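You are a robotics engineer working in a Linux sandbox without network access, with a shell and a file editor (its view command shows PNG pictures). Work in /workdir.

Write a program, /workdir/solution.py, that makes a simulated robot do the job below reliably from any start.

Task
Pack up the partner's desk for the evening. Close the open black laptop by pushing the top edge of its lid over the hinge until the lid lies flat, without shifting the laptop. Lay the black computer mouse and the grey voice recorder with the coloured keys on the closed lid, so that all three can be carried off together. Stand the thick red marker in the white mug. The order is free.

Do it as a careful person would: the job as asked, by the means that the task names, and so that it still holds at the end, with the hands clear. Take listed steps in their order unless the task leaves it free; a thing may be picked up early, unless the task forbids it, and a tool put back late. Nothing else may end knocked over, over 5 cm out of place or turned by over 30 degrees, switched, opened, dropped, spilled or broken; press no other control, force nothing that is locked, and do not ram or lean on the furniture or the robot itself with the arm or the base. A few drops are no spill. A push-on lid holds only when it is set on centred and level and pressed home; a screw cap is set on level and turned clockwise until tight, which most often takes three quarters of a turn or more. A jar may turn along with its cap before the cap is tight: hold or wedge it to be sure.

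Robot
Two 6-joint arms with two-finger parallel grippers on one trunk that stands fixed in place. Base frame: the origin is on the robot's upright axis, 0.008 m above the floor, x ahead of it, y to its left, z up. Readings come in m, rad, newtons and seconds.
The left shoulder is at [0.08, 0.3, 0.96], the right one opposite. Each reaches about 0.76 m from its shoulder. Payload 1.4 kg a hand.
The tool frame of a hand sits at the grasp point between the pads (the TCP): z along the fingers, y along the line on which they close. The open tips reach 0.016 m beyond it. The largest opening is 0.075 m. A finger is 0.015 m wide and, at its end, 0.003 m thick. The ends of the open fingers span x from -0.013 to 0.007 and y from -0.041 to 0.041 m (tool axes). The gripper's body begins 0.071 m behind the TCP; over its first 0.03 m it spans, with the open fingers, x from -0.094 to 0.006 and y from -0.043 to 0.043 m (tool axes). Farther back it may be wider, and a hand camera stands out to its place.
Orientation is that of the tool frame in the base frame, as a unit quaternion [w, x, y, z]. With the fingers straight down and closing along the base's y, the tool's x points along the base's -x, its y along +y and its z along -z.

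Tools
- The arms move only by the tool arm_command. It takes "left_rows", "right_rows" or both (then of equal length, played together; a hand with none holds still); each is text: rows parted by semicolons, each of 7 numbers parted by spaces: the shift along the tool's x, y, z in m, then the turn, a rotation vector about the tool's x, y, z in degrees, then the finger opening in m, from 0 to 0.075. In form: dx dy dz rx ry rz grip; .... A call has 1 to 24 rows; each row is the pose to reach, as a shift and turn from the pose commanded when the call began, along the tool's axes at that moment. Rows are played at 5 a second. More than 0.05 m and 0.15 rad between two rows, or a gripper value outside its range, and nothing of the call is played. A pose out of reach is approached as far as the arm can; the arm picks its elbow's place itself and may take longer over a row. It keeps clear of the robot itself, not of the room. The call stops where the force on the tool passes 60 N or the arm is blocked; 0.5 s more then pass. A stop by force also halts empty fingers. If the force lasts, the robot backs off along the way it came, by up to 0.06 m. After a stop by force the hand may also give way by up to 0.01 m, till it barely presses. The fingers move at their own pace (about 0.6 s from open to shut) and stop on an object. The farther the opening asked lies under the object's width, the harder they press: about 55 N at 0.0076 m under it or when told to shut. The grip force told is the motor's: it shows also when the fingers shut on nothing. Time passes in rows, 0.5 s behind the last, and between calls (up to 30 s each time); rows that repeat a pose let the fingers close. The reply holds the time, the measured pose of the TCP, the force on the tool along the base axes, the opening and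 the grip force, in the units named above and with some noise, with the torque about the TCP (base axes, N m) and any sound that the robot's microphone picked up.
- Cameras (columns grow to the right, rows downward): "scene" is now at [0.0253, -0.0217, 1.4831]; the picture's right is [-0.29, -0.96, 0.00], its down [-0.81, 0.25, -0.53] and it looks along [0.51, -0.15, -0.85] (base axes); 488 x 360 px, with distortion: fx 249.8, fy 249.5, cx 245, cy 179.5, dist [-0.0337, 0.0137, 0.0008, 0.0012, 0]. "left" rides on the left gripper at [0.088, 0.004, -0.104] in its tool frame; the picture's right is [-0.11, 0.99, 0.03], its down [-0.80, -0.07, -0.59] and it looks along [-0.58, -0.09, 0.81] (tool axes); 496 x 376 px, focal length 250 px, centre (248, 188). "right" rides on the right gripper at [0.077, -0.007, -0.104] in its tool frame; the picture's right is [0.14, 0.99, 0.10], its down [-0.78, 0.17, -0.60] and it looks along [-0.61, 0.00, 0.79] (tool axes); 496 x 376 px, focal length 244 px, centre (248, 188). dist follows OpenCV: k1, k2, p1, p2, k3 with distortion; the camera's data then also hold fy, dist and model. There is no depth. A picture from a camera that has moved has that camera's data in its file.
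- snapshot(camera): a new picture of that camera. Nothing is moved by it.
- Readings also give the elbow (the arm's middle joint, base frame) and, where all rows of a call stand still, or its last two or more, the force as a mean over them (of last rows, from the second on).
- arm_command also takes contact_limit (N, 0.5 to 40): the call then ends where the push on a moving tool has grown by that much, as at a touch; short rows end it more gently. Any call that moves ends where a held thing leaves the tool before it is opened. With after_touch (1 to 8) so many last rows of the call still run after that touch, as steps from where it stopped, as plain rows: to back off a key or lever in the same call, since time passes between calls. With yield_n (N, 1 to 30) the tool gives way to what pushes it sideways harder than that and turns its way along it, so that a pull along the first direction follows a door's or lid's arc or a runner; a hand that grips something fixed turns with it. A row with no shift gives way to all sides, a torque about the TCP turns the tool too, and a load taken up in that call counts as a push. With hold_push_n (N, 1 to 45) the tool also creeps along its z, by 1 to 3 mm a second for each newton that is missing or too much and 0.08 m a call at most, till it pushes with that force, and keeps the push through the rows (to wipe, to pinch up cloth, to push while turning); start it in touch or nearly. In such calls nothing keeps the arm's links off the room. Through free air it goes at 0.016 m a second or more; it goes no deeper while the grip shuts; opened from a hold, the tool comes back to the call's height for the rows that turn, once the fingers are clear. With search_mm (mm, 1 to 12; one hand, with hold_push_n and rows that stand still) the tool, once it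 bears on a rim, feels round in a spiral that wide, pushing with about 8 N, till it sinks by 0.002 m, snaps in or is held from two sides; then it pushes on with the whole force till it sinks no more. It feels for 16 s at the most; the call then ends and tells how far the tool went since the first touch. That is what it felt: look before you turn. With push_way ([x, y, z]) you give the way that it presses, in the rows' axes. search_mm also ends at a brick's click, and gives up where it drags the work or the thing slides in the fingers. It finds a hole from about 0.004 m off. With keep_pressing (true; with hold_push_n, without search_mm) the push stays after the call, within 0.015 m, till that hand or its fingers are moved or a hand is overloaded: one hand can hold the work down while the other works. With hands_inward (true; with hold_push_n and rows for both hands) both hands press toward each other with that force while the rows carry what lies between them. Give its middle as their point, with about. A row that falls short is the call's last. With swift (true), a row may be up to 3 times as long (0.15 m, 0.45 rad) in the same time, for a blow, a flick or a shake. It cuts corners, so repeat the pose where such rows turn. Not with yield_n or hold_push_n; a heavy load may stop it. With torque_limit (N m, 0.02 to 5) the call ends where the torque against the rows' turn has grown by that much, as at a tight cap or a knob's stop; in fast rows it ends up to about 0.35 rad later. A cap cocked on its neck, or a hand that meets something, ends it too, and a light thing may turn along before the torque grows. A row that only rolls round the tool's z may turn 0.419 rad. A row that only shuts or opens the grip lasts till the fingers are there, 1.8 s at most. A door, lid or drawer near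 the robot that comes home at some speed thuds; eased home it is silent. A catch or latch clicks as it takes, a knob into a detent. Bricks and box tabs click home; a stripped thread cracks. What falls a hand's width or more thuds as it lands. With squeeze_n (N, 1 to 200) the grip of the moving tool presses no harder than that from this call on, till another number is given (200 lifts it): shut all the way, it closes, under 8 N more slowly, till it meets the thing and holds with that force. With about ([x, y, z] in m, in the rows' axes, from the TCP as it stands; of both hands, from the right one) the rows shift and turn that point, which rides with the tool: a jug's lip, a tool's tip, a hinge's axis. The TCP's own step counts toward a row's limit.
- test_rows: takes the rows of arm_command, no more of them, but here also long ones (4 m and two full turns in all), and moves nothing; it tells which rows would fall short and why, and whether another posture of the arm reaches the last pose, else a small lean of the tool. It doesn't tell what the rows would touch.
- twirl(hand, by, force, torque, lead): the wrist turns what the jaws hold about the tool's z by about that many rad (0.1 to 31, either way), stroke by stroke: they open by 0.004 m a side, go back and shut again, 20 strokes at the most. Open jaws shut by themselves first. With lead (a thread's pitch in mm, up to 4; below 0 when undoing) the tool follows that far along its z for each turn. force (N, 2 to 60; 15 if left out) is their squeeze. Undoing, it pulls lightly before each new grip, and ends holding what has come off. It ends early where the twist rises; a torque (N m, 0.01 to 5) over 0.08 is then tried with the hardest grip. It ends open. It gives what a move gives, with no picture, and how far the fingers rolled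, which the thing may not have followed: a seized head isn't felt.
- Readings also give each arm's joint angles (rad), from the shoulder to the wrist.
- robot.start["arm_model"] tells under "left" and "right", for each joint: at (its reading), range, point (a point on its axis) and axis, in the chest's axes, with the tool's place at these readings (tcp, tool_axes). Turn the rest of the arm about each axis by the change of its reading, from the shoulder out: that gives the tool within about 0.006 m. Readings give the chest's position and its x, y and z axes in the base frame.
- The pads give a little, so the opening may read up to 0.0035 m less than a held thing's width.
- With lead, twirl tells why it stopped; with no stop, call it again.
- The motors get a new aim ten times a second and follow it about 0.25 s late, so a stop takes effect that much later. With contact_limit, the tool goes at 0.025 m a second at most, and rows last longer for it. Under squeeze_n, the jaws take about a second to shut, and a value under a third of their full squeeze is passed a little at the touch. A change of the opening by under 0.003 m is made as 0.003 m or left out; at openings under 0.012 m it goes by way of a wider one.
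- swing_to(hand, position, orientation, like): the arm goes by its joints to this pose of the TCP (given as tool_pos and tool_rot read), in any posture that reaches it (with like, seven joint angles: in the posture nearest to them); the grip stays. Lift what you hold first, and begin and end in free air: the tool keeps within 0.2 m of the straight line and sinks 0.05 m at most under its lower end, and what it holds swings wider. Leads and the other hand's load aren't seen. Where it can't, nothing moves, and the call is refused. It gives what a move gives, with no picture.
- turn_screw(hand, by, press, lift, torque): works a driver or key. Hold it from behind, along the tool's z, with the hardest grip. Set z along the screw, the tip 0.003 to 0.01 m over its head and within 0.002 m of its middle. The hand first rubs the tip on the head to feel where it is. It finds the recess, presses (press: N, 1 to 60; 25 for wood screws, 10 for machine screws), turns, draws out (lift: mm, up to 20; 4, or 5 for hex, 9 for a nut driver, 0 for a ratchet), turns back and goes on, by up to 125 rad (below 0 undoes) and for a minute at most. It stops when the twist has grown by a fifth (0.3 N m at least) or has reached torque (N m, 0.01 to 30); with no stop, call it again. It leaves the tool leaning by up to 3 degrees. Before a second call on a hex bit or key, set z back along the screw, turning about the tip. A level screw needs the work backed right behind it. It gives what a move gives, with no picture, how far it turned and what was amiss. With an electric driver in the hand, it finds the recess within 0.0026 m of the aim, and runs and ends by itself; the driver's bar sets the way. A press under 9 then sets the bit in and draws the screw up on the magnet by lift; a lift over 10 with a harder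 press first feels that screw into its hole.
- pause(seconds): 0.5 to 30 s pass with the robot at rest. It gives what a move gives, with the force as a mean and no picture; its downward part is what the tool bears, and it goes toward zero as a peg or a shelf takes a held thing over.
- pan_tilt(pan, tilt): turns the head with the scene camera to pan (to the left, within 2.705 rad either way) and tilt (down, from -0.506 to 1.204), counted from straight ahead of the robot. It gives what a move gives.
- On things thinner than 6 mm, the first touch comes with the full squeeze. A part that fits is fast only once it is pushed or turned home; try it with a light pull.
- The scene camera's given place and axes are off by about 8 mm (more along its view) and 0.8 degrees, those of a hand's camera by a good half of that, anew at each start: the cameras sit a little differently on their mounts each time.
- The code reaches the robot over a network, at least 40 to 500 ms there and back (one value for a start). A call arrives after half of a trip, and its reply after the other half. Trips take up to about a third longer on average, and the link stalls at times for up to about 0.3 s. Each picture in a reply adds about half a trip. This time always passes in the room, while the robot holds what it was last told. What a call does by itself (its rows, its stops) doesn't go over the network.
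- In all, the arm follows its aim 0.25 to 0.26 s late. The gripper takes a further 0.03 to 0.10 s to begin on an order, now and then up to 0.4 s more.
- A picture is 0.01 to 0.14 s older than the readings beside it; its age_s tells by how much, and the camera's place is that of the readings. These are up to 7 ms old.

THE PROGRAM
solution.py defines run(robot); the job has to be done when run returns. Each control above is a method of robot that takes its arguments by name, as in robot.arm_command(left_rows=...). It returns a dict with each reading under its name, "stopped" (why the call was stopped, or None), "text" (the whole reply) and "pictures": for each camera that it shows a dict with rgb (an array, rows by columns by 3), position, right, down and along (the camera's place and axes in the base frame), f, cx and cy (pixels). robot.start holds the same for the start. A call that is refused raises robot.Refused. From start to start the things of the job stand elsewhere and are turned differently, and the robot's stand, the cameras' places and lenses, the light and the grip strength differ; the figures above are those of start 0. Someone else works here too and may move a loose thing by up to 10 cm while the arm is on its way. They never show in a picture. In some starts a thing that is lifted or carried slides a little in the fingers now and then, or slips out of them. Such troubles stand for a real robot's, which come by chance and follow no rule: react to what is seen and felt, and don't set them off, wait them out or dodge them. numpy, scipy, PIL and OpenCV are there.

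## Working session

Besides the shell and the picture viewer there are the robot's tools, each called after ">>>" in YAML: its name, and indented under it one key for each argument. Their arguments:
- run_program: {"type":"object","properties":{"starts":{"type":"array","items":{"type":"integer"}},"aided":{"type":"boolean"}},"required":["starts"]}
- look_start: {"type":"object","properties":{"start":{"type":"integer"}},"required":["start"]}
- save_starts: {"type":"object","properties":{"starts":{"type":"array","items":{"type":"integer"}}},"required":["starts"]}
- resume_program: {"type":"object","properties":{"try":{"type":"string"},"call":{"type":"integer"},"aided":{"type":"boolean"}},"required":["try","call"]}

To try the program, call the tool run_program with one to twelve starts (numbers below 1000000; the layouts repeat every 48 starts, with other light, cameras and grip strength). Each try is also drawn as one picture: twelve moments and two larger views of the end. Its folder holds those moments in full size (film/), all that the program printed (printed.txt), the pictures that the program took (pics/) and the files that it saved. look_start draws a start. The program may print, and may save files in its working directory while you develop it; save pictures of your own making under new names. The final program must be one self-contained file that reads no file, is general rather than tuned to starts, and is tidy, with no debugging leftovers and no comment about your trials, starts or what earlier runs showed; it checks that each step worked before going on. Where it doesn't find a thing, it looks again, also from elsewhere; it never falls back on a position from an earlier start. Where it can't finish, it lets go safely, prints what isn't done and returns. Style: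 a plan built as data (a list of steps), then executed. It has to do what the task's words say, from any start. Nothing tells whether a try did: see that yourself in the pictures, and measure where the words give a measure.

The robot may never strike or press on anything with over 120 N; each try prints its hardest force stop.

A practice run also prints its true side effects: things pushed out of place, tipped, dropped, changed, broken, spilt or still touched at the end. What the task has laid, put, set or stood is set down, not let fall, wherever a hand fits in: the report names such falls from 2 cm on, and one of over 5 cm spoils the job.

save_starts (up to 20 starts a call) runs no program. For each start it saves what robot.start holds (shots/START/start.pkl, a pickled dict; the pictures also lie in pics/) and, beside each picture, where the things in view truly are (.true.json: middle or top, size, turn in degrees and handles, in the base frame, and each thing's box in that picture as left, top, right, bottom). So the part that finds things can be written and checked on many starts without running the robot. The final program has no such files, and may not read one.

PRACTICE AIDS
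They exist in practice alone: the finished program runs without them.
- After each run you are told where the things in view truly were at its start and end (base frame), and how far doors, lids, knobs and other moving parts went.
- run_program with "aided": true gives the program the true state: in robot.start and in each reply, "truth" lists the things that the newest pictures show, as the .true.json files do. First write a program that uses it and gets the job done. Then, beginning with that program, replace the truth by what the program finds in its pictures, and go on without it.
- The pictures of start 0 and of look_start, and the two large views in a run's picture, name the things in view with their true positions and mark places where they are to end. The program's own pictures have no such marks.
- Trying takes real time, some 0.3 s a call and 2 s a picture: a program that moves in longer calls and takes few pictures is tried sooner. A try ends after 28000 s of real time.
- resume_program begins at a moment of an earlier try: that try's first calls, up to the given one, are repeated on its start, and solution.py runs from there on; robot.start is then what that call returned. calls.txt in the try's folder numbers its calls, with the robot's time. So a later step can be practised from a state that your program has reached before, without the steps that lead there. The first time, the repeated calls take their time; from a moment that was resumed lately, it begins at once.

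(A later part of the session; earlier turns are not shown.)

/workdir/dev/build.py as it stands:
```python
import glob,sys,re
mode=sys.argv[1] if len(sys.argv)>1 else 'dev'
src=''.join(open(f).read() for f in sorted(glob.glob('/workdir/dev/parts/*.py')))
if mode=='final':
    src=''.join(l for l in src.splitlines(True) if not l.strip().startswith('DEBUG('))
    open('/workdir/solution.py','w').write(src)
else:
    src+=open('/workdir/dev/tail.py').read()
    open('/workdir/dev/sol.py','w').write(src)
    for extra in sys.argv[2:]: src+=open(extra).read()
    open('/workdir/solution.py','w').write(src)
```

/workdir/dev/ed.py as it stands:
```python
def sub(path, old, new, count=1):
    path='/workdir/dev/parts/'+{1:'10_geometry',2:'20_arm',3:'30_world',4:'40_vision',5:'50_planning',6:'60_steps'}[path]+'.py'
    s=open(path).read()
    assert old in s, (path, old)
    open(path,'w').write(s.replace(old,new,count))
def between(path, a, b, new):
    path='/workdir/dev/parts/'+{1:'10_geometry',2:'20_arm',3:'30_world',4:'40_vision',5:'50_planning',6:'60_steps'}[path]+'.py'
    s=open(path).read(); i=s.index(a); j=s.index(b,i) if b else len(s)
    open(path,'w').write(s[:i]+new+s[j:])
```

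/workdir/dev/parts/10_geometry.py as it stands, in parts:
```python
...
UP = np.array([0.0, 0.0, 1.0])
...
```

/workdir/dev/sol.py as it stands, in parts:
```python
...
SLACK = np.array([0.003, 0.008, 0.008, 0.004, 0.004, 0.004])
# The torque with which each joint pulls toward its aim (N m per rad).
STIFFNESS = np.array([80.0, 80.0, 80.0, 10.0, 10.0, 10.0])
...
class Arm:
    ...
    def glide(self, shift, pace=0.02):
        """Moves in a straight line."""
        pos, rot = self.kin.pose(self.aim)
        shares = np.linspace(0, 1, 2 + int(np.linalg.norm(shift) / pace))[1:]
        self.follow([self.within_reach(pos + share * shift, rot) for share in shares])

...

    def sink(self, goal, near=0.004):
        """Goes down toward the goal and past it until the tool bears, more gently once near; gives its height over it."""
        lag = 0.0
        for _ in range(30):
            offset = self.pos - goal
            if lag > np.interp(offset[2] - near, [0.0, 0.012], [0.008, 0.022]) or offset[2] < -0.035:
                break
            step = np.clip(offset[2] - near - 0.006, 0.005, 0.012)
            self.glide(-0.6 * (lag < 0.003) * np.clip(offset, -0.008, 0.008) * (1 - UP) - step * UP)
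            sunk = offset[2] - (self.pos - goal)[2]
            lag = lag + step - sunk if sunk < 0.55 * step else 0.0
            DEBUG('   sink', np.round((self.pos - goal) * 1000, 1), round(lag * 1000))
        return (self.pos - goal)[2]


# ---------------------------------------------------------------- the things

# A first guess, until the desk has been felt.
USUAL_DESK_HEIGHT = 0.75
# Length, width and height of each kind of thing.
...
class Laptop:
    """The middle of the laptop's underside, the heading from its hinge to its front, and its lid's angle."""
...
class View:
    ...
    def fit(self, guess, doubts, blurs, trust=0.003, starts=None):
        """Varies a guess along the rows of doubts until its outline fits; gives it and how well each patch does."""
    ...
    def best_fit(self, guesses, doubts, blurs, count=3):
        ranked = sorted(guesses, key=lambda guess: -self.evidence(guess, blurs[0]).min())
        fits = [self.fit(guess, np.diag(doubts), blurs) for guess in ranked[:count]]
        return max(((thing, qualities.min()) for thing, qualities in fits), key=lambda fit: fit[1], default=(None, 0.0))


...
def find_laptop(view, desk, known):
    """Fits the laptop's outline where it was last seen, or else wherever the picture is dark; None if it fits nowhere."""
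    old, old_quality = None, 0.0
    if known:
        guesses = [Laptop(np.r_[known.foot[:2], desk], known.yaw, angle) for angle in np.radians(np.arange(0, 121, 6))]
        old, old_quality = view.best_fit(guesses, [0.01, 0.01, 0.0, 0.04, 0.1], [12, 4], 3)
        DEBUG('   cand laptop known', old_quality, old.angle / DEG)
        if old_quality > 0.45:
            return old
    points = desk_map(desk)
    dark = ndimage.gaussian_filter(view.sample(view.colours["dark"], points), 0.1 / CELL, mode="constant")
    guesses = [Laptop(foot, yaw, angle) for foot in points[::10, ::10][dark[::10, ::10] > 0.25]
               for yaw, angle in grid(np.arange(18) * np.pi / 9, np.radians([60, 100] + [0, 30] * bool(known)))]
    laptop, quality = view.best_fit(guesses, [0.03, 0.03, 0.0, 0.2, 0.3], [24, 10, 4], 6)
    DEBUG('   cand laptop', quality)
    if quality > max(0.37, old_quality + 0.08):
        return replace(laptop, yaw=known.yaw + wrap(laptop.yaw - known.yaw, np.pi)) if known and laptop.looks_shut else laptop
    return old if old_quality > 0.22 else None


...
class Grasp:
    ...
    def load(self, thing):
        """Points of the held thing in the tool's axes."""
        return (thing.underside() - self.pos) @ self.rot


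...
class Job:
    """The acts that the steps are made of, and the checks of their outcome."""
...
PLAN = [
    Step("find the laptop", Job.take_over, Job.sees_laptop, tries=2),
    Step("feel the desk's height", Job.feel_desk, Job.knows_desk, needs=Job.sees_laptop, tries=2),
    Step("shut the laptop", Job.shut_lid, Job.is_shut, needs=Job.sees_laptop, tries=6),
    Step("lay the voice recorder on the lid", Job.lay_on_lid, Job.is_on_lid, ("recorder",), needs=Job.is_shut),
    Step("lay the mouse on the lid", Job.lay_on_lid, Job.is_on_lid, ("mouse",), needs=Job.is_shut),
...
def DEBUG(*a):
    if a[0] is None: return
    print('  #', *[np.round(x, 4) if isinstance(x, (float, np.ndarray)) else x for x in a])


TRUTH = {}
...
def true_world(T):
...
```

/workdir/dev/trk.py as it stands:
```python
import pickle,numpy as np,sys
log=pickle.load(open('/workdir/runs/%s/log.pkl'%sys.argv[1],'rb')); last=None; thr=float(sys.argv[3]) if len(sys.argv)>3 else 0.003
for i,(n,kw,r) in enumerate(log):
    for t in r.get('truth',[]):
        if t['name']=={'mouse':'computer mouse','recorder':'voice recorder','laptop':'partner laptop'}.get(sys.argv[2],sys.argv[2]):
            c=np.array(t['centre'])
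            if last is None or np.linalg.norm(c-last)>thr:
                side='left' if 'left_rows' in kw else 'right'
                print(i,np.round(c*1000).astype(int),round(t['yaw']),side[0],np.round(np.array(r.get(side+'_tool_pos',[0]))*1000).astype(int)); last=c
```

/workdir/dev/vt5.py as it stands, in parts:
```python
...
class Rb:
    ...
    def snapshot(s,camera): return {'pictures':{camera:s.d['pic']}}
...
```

```bash
cd /workdir/dev && ls -d ../runs/* | tail -2 && R=$(ls -d ../runs/034* | tail -1) && grep -v -e sink -e snap -e cand -e 'red in' $R/debug.txt | cut -c1-170 | head -70; python3 trk.py $(basename $R) mouse | head -40
```

```text
../runs/033_start33
../runs/034_start33
  # STEP find the laptop
  # survey L(4,-22,-2|179 a47.4/-0.0) mug(14,-12,-2|97) mar(12,-13,-2|-1) mou(11,-16,-2|-5) unseen {'recorder'}
  # STEP feel the desk's height
  # touch cost left 2.6358 [0.504 0.404] pitch 90
  # tip left left [ 1.5 -1.1  0. ]
  # desk 0.751 [0.752, 0.847]
  # tip scene left [ 9.7 -7.2  0. ]
  # touch cost right 2.1565 [ 0.504 -0.532] pitch 90
  # tip right right [-3.2  2.7 -0. ]
  # desk 0.752 [0.752, 0.847]
  # tip scene right [-10.7  -8.1   0. ]
  # survey L(2,-6,-1|-180 a0.0/-0.0) mug(6,-1,-1|97) mar(6,-5,-1|-1) mou(4,-3,-1|-6) rec(4,-8,-1|2)
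  # STEP shut the laptop
  # plan right 0.1866 None
  # miss 0.0024
  #    lid 0 [5. 1.] [-1. -0. -3.] 1 -0.0
  #    lid 0 [5. 1.] [ 0.  0. -5.] 2 -0.0
  #    lid 0 [6. 0.] [-0.  0. -8.] 3 -0.0
  #    lid 0 [6. 1.] [  0.   0. -10.] 4 -0.0
  #    lid 0 [7. 0.] [ -0.   0. -12.] 5 -0.0
  # survey L(2,-6,-1|-180 a0.0/-0.0) mug(6,-1,-1|97) mar(7,-6,-1|1) mou(6,-2,-1|-5) rec(4,-8,-1|2)
  # STEP lay the mouse on the lid
  # drag cost -0.4392 2.0868 pitch 33 shift [-155.   41.] twist 16 True
  # grasp left tilt 42 lean -44 [0.5753 0.1371 0.7515]
  # inspect mouse [0.54] [ 1.4 -7.4  8.3] -5.2 mou(7,-10,8|-10)
  # inspect mouse [0.47] [-0.5  0.2 11.8] -7.6 mou(5,-2,11|-12)
  # inspect mouse [0.42] [ 1.2 -3.   8.2] -7.3 mou(7,-5,8|-12)
  # down 0.0008
  # grip 0.0 [ 2.6 -1.6  0.9]
  # survey L(2,-6,-1|-180 a0.0/-0.0) mug(6,-1,-1|97) mar(3,-4,-1|-1) mou(4,-5,7|-4) rec(4,-8,-1|2)
  # STEP lay the mouse on the lid
  # drag cost 3.7819 1.9238 pitch 37 shift [-155.   41.] twist 25 False
  # grasp left tilt 50 lean -20 [0.5644 0.1391 0.7515]
  # inspect mouse [0.39] [-1.2 -4.5  3.2] -3.5 mou(3,-10,11|-8)
  # inspect mouse [0.36] [ 3.9 -1.4  2.8] -1.3 mou(8,-7,10|-6)
  # inspect mouse [0.35] [-0.9  1.2  4.1] -1.8 mou(3,-4,12|-6)
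  # down 0.0355
Setback: the fingers did not come down on the mouse as meant
  # survey L(2,-6,-1|-180 a0.0/-0.0) mug(6,-1,-1|97) mar(6,-5,-1|-0) mou(4,-6,7|-4) rec(3,-8,-1|3)
  # STEP lay the mouse on the lid
  # drag cost -0.4392 1.9313 pitch 33 shift [-155.   41.] twist 16 True
  # grasp left tilt 42 lean -44 [0.5648 0.1387 0.7515]
  # inspect mouse [0.57] [ 1.6 -3.2 12.5] -7.1 mou(6,-9,20|-11)
  # inspect mouse [0.5] [ 1.  -3.4 12.2] -8.1 mou(5,-9,20|-12)
  # inspect mouse [0.45] [ 2.8 -0.6 11.2] -8.1 mou(7,-6,19|-12)
  # down -0.0001
  # grip 0.0 [ 2.6 -1.5  0.1]
  # survey L(2,-6,-1|-180 a0.0/-0.0) mug(6,-1,-1|97) mar(6,-5,-1|-1) mou(3,-4,-1|-4) rec(4,-8,-1|-0)
  # STEP lay the mouse on the lid
  # drag cost 3.6404 1.9 pitch 37 shift [-155.   41.] twist 25 False
  # grasp left tilt 50 lean -20 [0.562  0.1366 0.7515]
  # inspect mouse [0.41] [-1.6 -2.   2.8] -1.1 mou(2,-6,2|-5)
  # inspect mouse [0.38] [ 1.8 -2.3  1.9] -1.1 mou(5,-6,1|-5)
  # inspect mouse [0.39] [0.8 1.  2.4] -2.1 mou(4,-3,2|-6)
  # down 0.0363
Setback: the fingers did not come down on the mouse as meant
  # survey L(2,-6,-1|-180 a0.0/-0.0) mug(6,-1,-1|97) mar(7,-6,-1|0) mou(4,-3,-1|-5) rec(3,-8,-1|-4)
  # STEP lay the mouse on the lid
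  # drag cost -0.4392 1.9063 pitch 33 shift [-155.   41.] twist 17 True
  # grasp left tilt 43 lean -43 [0.5626 0.1372 0.7515]
  # inspect mouse [0.54] [ 1.4 -2.6 11.6] -5.1 mou(6,-6,11|-10)
  # inspect mouse [0.52] [ 0.4 -3.4 12.4] -8.8 mou(4,-7,12|-14)
  # inspect mouse [0.46] [ 1.3 -0.3 11.5] -8.8 mou(5,-4,11|-14)
  # down -0.002
  # grip 0.0 [ 5.2 -2.1 -2.3]
  # survey L(2,-6,-1|-180 a0.0/-0.0) mug(6,-1,-1|97) mar(5,-4,-1|1) mou(4,-3,-1|-2) rec(4,-8,-1|1)
  # STEP stand the marker in the mug
  # marker cost 1.4607 pick 0.8602
  # grasp left tilt 7 lean 6 None
  # inspect marker [0.58] [4.  0.3 1.2] -3.2 mar(9,-4,1|-2)
0 [724  98 772] 130 r [ 222 -434  978]
75 [715 103 772] 129 l [556 148 768]
115 [718  99 772] 129 l [725 101 805]
116 [713  99 772] 129 l [546 154 769]
157 [638 119 772] 133 l [546 154 769]
231 [640 115 772] 129 l [643 117 770]
232 [628 118 774] 129 l [630 120 773]
233 [543  68 787] 133 l [543  69 785]
234 [547  69 796] 133 l [548  70 794]
235 [551  67 798] 133 l [552  67 795]
236 [554  65 792] 133 l [554  65 789]
237 [555  64 787] 133 l [555  64 784]
238 [551  66 780] 133 l [552  66 777]
239 [551  66 777] 133 l [552  66 774]
240 [551  66 773] 133 l [552  66 770]
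265 [546  60 773] 132 r [549  75 780]
266 [ 595 -169  816] 96 r [ 606 -165  818]
267 [ 601 -171  815] 95 r [ 612 -167  818]
268 [ 601 -171  809] 95 r [ 612 -167  811]
269 [ 601 -171  802] 95 r [ 612 -167  804]
270 [ 601 -171  797] 95 r [ 612 -167  799]
272 [ 604 -171  796] 95 r [ 615 -167  798]
```

```bash
cd /workdir/dev && R=../runs/034_start33 && grep -n -B14 -A2 'down 0.0355' $R/debug.txt | cut -c1-200; ls $R | head -40 | tr '\n' ' '; python3 - <<'EOF'
import pickle,numpy as np
log=pickle.load(open('/workdir/runs/034_start33/log.pkl','rb'))
for i in range(84,100):
    n,kw,r=log[i]
    print(i,n,kw.get('left_rows','').split(';')[-1][:70],r.get('left_tool_pos'),r.get('left_force'),r.get('left_joint angles'))
EOF
```

```text
97-  #    cand mouse 0.1 [0.51 0.63]
98-  # survey L(2,-6,-1|-180 a0.0/-0.0) mug(6,-1,-1|97) mar(3,-4,-1|-1) mou(4,-5,7|-4) rec(4,-8,-1|2)
99-  # STEP lay the mouse on the lid
100-  # drag cost 3.7819 1.9238 pitch 37 shift [-155.   41.] twist 25 False
101-  # grasp left tilt 50 lean -20 [0.5644 0.1391 0.7515]
102-  #    snap 84 left
103-  # inspect mouse [0.39] [-1.2 -4.5  3.2] -3.5 mou(3,-10,11|-8)
104-  #    snap 87 left
105-  # inspect mouse [0.36] [ 3.9 -1.4  2.8] -1.3 mou(8,-7,10|-6)
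106-  #    snap 89 left
107-  # inspect mouse [0.35] [-0.9  1.2  4.1] -1.8 mou(3,-4,12|-6)
108-  #    sink [ 4.1  0.3 42. ] 8
109-  #    sink [ 6.6 -0.4 40.5] 19
110-  #    sink [ 7.1 -1.5 35.5] 26
111:  # down 0.0355
112-Setback: the fingers did not come down on the mouse as meant
113-  #    snap 98 scene
calls.txt debug.txt film film.png fit_060_mouse.jpg fit_064_mouse.jpg fit_066_mouse.jpg fit_084_mouse.jpg fit_087_mouse.jpg fit_089_mouse.jpg fit_102_mouse.jpg fit_105_mouse.jpg fit_107_mouse.jpg fit_124_mouse.jpg fit_127_mouse.jpg fit_129_mouse.jpg fit_142_mouse.jpg fit_145_mouse.jpg fit_147_mouse.jpg fit_165_marker.jpg fit_170_marker.jpg fit_174_marker.jpg fit_212_mouse.jpg fit_217_mouse.jpg fit_222_mouse.jpg fit_250_mouse.jpg fit_253_mouse.jpg fit_255_mouse.jpg log.pkl pics printed.txt solution.py 84 snapshot  None None None
85 arm_command  -0.00017 -0.00226 0.03917 3.28280 0.03857 2.28864 0.07500 [0.613, 0.0756, 0.8456] [-9.6, 4.1, 1.5] [0.485, 0.869, 0.0, 1.337, 0.12, 2.037, 0.391]
86 arm_command -0.00245 -0.00247 0.00049 0.59402 -0.42215 -0.19699 0.07500 [0.6174, 0.0729, 0.8482] [0.9, -1.9, 1.0] [0.485, 0.874, 0.0, 1.328, 0.106, 2.03, 0.391]
87 snapshot  None None None
88 arm_command  0.00076 0.00499 0.02441 -2.51119 0.59632 -1.22835 0.07500 [0.6356, 0.0761, 0.8328] [-5.0, 2.5, 1.1] [0.468, 0.969, 0.0, 1.21, 0.138, 2.042, 0.403]
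89 snapshot  None None None
90 arm_command  -0.03210 0.00668 0.05213 0.44264 0.56988 0.75362 0.07500 [0.6983, 0.0925, 0.8287] [-13.4, 5.9, 0.6] [0.394, 1.279, 0.0, 0.616, 0.41, 1.988, 0.349]
91 arm_command -0.00113 -0.00403 -0.00443 0.54309 -0.56961 0.24772 0.07500 [0.6925, 0.0918, 0.8142] [15.7, -6.5, -2.3] [0.4, 1.281, 0.0, 0.656, 0.387, 1.99, 0.346]
92 arm_command  -0.02080 0.00165 -0.00482 0.45553 -2.06532 -1.29452 0.07500 [0.6993, 0.0931, 0.8304] [-3.8, 2.5, -2.7] [0.393, 1.257, 0.0, 0.661, 0.368, 1.984, 0.34]
93 arm_command 0.01055 -0.00043 0.00590 0.00000 -0.00000 -0.00000 0.07500 [0.7012, 0.0921, 0.8265] [4.5, -2.0, -1.1] [0.393, 1.26, 0.0, 0.681, 0.333, 1.984, 0.342]
94 arm_command 0.00973 0.00019 0.00703 0.00000 -0.00000 -0.00000 0.07500 [0.7037, 0.0914, 0.825] [1.9, -1.2, 0.0] [0.393, 1.26, 0.0, 0.695, 0.302, 1.984, 0.34]
95 arm_command 0.00973 0.00019 0.00703 0.00000 0.00000 0.00000 0.07500 [0.7042, 0.0903, 0.82] [2.6, -1.2, 1.3] [0.393, 1.265, 0.0, 0.71, 0.276, 1.984, 0.342]
96 arm_command  -0.02654 0.30645 -0.15110 -13.95625 18.33632 -6.46706 0.07500 [0.5553, 0.3821, 0.9089] [8.4, -0.1, -0.7] [-0.105, 0.548, 0.0, 1.484, 0.513, 1.803, 0.19]
97 arm_command  0.20399 0.17835 -0.21318 -3.93586 21.13652 -18.13609 0.07500 [0.2212, 0.4357, 0.9796] [2.7, 1.0, -0.4] [-0.696, -0.319, 0.0, 2.082, 1.107, 1.576, 0.005]
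98 snapshot  None None None
99 arm_command  0.00000 0.00000 0.00000 0.00000 0.00000 0.00000 0.07500 [0.2212, 0.4358, 0.9796] [2.1, 1.1, 0.4] [-0.696, -0.319, 0.0, 2.082, 1.107, 1.576, 0.005]
```

```bash
cd /workdir/dev && python3 - <<'EOF'
from ed import *
sub(2, '''        lag = 0.0
        for _ in range(30):
            offset = self.pos - goal
            if lag > np.interp(offset[2] - near, [0.0, 0.012], [0.008, 0.022]) or offset[2] < -0.035:
''', '''        lag, play = 0.0, MOST_PLAY * np.linalg.norm(goal - self.kin.base)
        for _ in range(30):
            offset = self.pos - goal
            if lag > np.interp(offset[2] - near, [0.0, 0.012], [0.008, play]) or offset[2] < -0.035:
''')
sub(2, '''# The torque with which each joint''', '''# The most that the shoulder's aim may turn before the shoulder follows (rad).
MOST_PLAY = 0.05
# The torque with which each joint''')
EOF
cat > exp_nip.py <<'EOF'


_init = Job.__init__


def _new_init(self, robot):
    _init(self, robot)
    self.by_top, self.presses = False, 2


Job.__init__ = _new_init
PLAN[:] = [PLAN[0], PLAN[1], replace(PLAN[4], tries=2)]
EOF
python3 build.py dev exp_nip.py
```

```text
(no output)
```

>>> resume_program:
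  try: "029_start33"
  call: 178
  aided: true

```text
start 33: the program ran to its end; ended at 314 s after 44 calls; force stops 0; side effects: none; picture: runs/035_start33/film.png
truly, at the start (base frame, m): partner laptop lid middle [0.479, -0.266, 0.889], turned to 105.0 degrees (shut 0.0, open 105.0); computer mouse middle [0.724, 0.098, 0.772], turned 130.0 degrees; partner laptop middle [0.628, -0.235, 0.759], turned 102.0 degrees; voice recorder middle [0.549, 0.128, 0.763], turned -90.0 degrees; marker middle [0.532, 0.271, 0.761], turned -36.0 degrees; mug middle [0.735, 0.224, 0.799], turned -107.0 degrees; voice recorder play key middle [0.501, 0.128, 0.775], slid to -0.0 (shut 0.0, open 0.002); voice recorder stop key middle [0.523, 0.128, 0.775], slid to -0.0 (shut 0.0, open 0.002); voice recorder record key middle [0.545, 0.128, 0.775], slid to -0.0 (shut 0.0, open 0.002); partner laptop print key middle [0.555, -0.097, 0.766], slid to -0.0 (shut 0.0, open 0.002)
truly, at the end (base frame, m): partner laptop lid middle [0.627, -0.233, 0.773], turned to -0.0 degrees (shut 0.0, open 105.0); computer mouse middle [0.724, 0.098, 0.772], turned 130.0 degrees; partner laptop middle [0.626, -0.234, 0.759], turned 102.0 degrees; voice recorder middle [0.647, -0.316, 0.787], turned -70.0 degrees; marker middle [0.532, 0.271, 0.761], turned -36.0 degrees; mug middle [0.735, 0.224, 0.799], turned -107.0 degrees; voice recorder play key middle [0.603, -0.333, 0.8], slid to -0.0 (shut 0.0, open 0.002)
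truly, parts that move: partner laptop lid turns from 0 (shut) to 105 (open) degrees: 105 at the start, -0 to 105 on the way, -0 at the end; voice recorder play key slides from 0 (shut) to 2 (open) mm: -0 at the start, -0 to -0 on the way, -0 at the end; voice recorder stop key slides from 0 (shut) to 2 (open) mm: -0 at the start, -0 to -0 on the way, -0 at the end; voice recorder record key slides from 0 (shut) to 2 (open) mm: -0 at the start, -0 to -0 on the way, -0 at the end; partner laptop print key slides from 0 (shut) to 2 (open) mm: -0 at the start, -0 to -0 on the way, -0 at the end
Not done: lay the mouse on the lid
```

```bash
cd /workdir/dev && R=$(ls -d ../runs/035* | tail -1) && grep -v -e snap -e cand -e 'red in' $R/debug.txt | sed -n '/STEP lay the mouse/,$p' | cut -c1-150 | head -48; python3 trk.py $(basename $R) mouse | head -20
```

```text
0 [724  98 772] 130 r [ 222 -434  978]
```

```bash
cd /workdir/dev && grep -e survey -e 'cand laptop' ../runs/035_start33/debug.txt | cut -c1-150; cat > exp_nip.py <<'EOF'


_init = Job.__init__


def _new_init(self, robot):
    _init(self, robot)
    self.by_top, self.presses = False, 2
    robot.snapshot(camera='scene')
    self.world.laptop = true_world(TRUTH).laptop


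Job.__init__ = _new_init
PLAN[:] = [replace(PLAN[0], check=lambda job: job.eyes.head is not None), PLAN[1], replace(PLAN[4], tries=2)]
EOF
python3 build.py dev exp_nip.py
```

```text
  #    cand laptop 0.44356033
  #    cand laptop known 0.64596176 0.1571
  #    cand laptop known 0.6350402 0.7688
  # survey L(4,-22,-2|179 a47.4/-0.0) mug(14,-12,-2|97) mar(12,-13,-2|-1) mou(11,-16,-2|-5) unseen {'recorder'}
  #    cand laptop known 0.47734082 47.5952
  #    cand laptop known 0.6186133 0.0365
  #    cand laptop known 0.62206334 0.1286
  # survey L(1,-10,-1|-179 a47.6/-0.0) mug(5,-3,-1|97) mar(7,-6,-1|1) mou(4,-5,-1|-6) unseen {'recorder'}
```

>>> resume_program:
  try: "029_start33"
  call: 178
  aided: true

```text
start 33: the program ran to its end; ended at 445 s after 139 calls; force stops 0; side effects: none; picture: runs/036_start33/film.png
truly, at the start (base frame, m): partner laptop lid middle [0.479, -0.266, 0.889], turned to 105.0 degrees (shut 0.0, open 105.0); computer mouse middle [0.724, 0.098, 0.772], turned 130.0 degrees; partner laptop middle [0.628, -0.235, 0.759], turned 102.0 degrees; voice recorder middle [0.549, 0.128, 0.763], turned -90.0 degrees; marker middle [0.532, 0.271, 0.761], turned -36.0 degrees; mug middle [0.735, 0.224, 0.799], turned -107.0 degrees; voice recorder play key middle [0.501, 0.128, 0.775], slid to -0.0 (shut 0.0, open 0.002); voice recorder stop key middle [0.523, 0.128, 0.775], slid to -0.0 (shut 0.0, open 0.002); voice recorder record key middle [0.545, 0.128, 0.775], slid to -0.0 (shut 0.0, open 0.002); partner laptop print key middle [0.555, -0.097, 0.766], slid to -0.0 (shut 0.0, open 0.002)
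truly, at the end (base frame, m): partner laptop lid middle [0.627, -0.233, 0.773], turned to -0.0 degrees (shut 0.0, open 105.0); computer mouse middle [0.616, -0.223, 0.796], turned 123.0 degrees; partner laptop middle [0.626, -0.234, 0.759], turned 102.0 degrees; voice recorder middle [0.647, -0.316, 0.787], turned -70.0 degrees; marker middle [0.532, 0.271, 0.761], turned -36.0 degrees; mug middle [0.735, 0.224, 0.799], turned -107.0 degrees; voice recorder play key middle [0.603, -0.333, 0.8], slid to -0.0 (shut 0.0, open 0.002)
truly, parts that move: partner laptop lid turns from 0 (shut) to 105 (open) degrees: 105 at the start, -0 to 105 on the way, -0 at the end; voice recorder play key slides from 0 (shut) to 2 (open) mm: -0 at the start, -0 to -0 on the way, -0 at the end; voice recorder stop key slides from 0 (shut) to 2 (open) mm: -0 at the start, -0 to -0 on the way, -0 at the end; voice recorder record key slides from 0 (shut) to 2 (open) mm: -0 at the start, -0 to -0 on the way, -0 at the end; partner laptop print key slides from 0 (shut) to 2 (open) mm: -0 at the start, -0 to -0 on the way, -0 at the end
The desk is packed up.
```

```bash
cd /workdir/dev && R=$(ls -d ../runs/036* | tail -1) && grep -v -e snap -e cand -e 'red in' $R/debug.txt | sed -n '/STEP lay the mouse/,$p' | cut -c1-150 | head -48; python3 trk.py $(basename $R) mouse | head -20
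```

```text
  # STEP lay the mouse on the lid
  # drag cost 5.2976 2.0756 pitch 38 shift [-155.   41.] twist 30 False
  # grasp left tilt 48 lean -23 [0.5737 0.1345 0.7516]
  # inspect mouse [0.42] [ 2.1 -2.6  2.6] -0.2 mou(6,-8,2|-5)
  # inspect mouse [0.4] [0.8 1.9 2.9] 0.5 mou(5,-3,2|-5)
  # inspect mouse [0.39] [0.9 3.8 4.6] -0.4 mou(5,-1,4|-6)
  #    sink [-1.6  1.3 29.5] 0
  #    sink [ 2.4 -1.  29.9] 12
  #    sink [ 1.5 -0.3 19.6] 0
  #    sink [0.4 0.4 8.2] 0
  #    sink [1.  0.4 6.3] 3
  #    sink [1.3 0.5 3.1] 0
  #    sink [ 0.5  0.4 -2.2] 0
  #    sink [ 0.4 -0.1 -7.3] 0
  #    sink [ -0.    0.3 -11.8] 0
  #    sink [  0.9  -1.7 -13.1] 4
  #    sink [  2.2   0.5 -14.4] 7
  #    sink [  3.7  -0.8 -14.1] 13
  # down -0.0141
  # grip 0.0533 [  5.3   0.9 -14.5]
  #    sink [-1.1  0.4 -0.4] 5
  #    sink [-1.2  0.6 -1. ] 9
  # survey L(2,-8,0|0 a0.0/-0.0) rec(4,-8,0|7) mug(5,-1,0|87) mar(7,-5,0|1) mou(4,-4,0|-0)
  # STEP lay the mouse on the lid
  # transfer cost 3.4079 pick 0.2431 best pick 0.2431
  # grasp left tilt 22 lean 0 [0.528  0.116  0.7516]
  # inspect mouse [0.35] [2.2 2.3 2.5] -2.7 mou(6,-1,2|-3)
  # inspect mouse [0.32] [0.4 3.8 1.5] -5.0 mou(4,0,1|-5)
  # inspect mouse [0.32] [ 2.5  5.1 -1.2] -5.0 mou(6,1,-2|-5)
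  #    sink [ 1.8 -0.1 35.4] 6
  #    sink [ 0.5 -0.4 21.3] 0
  #    sink [ 1.2  0.7 11. ] 0
  #    sink [0.9 0.6 5.5] 0
  #    sink [0.5 0.2 0.9] 0
  #    sink [ 0.4 -0.1  0.6] 5
  #    sink [ 0.5 -0.   0. ] 9
  # down 0.0
  # grip 0.0581 [ 2.9 -3.6 -0.7]
  #    sink [ 2.2 -0.8 16.7] 7
  #    sink [ 2.3 -0.7 13.4] 10
  #    sink [ 3.6 -1.4 11.8] 14
  #    sink [ 5.  -2.  10.8] 18
  #    sink [ 4.4 -1.6  4.5] 0
  #    sink [ 3.  -1.  -1.7] 0
  #    sink [ 2.9 -1.  -1.9] 5
  #    sink [ 2.5 -0.7 -2.2] 9
  # set down -0.0022 0.0581
  # survey L(2,-8,0|0 a0.0/-0.0) rec(4,-8,0|4) mug(5,-1,0|97) mar(5,-5,0|-0) mou(3,-3,0|-2)
0 [724  98 772] 130 r [ 222 -434  978]
60 [739  97 772] 106 l [714  91 770]
62 [578 141 773] 104 l [549 133 770]
87 [578 136 772] 100 l [587 139 770]
88 [564 141 777] 100 l [572 142 776]
89 [520 114 789] 133 l [524 117 788]
90 [523 113 795] 133 l [527 116 794]
91 [525 112 789] 133 l [530 115 788]
93 [527 111 786] 133 l [531 114 784]
95 [528 111 778] 133 l [532 114 776]
96 [526 112 772] 133 l [531 115 770]
123 [524 116 772] 136 r [529 132 777]
124 [519 111 773] 136 r [524 128 781]
125 [580 -27 815] 131 r [588 -14 818]
126 [ 607 -226  815] 123 r [ 617 -217  815]
127 [ 609 -224  813] 124 r [ 619 -216  815]
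128 [ 614 -225  815] 124 r [ 624 -216  816]
129 [ 618 -225  813] 123 r [ 628 -216  815]
130 [ 615 -225  801] 124 r [ 625 -217  802]
131 [ 614 -226  797] 123 r [ 624 -218  798]
```

```bash
cd /workdir/dev && python3 - <<'EOF'
from ed import *
between(2, '    def sink(self', None, '''    def sink(self, goal, near=0.004):
        """Goes down toward the goal and past it until the tool bears; gives its height over the goal.

        The tool bears where it lags by more than the joints' play; by less, if it is near and has been sinking freely.
        """
        lag, play = 0.0, MOST_PLAY * np.linalg.norm(goal - self.kin.base)
        least = play
        for _ in range(30):
            offset = self.pos - goal
            if lag > np.interp(offset[2] - near, [0.0, 0.012], [least, play]) or offset[2] < -0.035:
                break
            step = np.clip(offset[2] - near - 0.006, 0.005, 0.012)
            self.glide(-0.6 * (lag < 0.003) * np.clip(offset, -0.008, 0.008) * (1 - UP) - step * UP)
            sunk = offset[2] - (self.pos - goal)[2]
            lag = lag + step - sunk if sunk < 0.55 * step else 0.0
            least = 0.008 if sunk > 0.8 * step else least
            DEBUG('   sink', np.round((self.pos - goal) * 1000, 1), round(lag * 1000))
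        return (self.pos - goal)[2]
''')
sub(4, '''        guesses = [Laptop(np.r_[known.foot[:2], desk], known.yaw, angle) for angle in np.radians(np.arange(0, 121, 6))]
        old, old_quality = view.best_fit(guesses, [0.01, 0.01, 0.0, 0.04, 0.1], [12, 4], 3)
''', '''        fits = [view.best_fit([Laptop(np.r_[known.foot[:2], desk], known.yaw, angle) for angle in angles],
                              [0.01, 0.01, 0.0, 0.04, 0.1], [12, 4])
                for angles in np.split(np.radians(np.arange(0, 121, 6)), [5])]
        old, old_quality = max(fits, key=lambda fit: fit[1])
''')
EOF
python3 build.py dev
```

```text
(no output)
```

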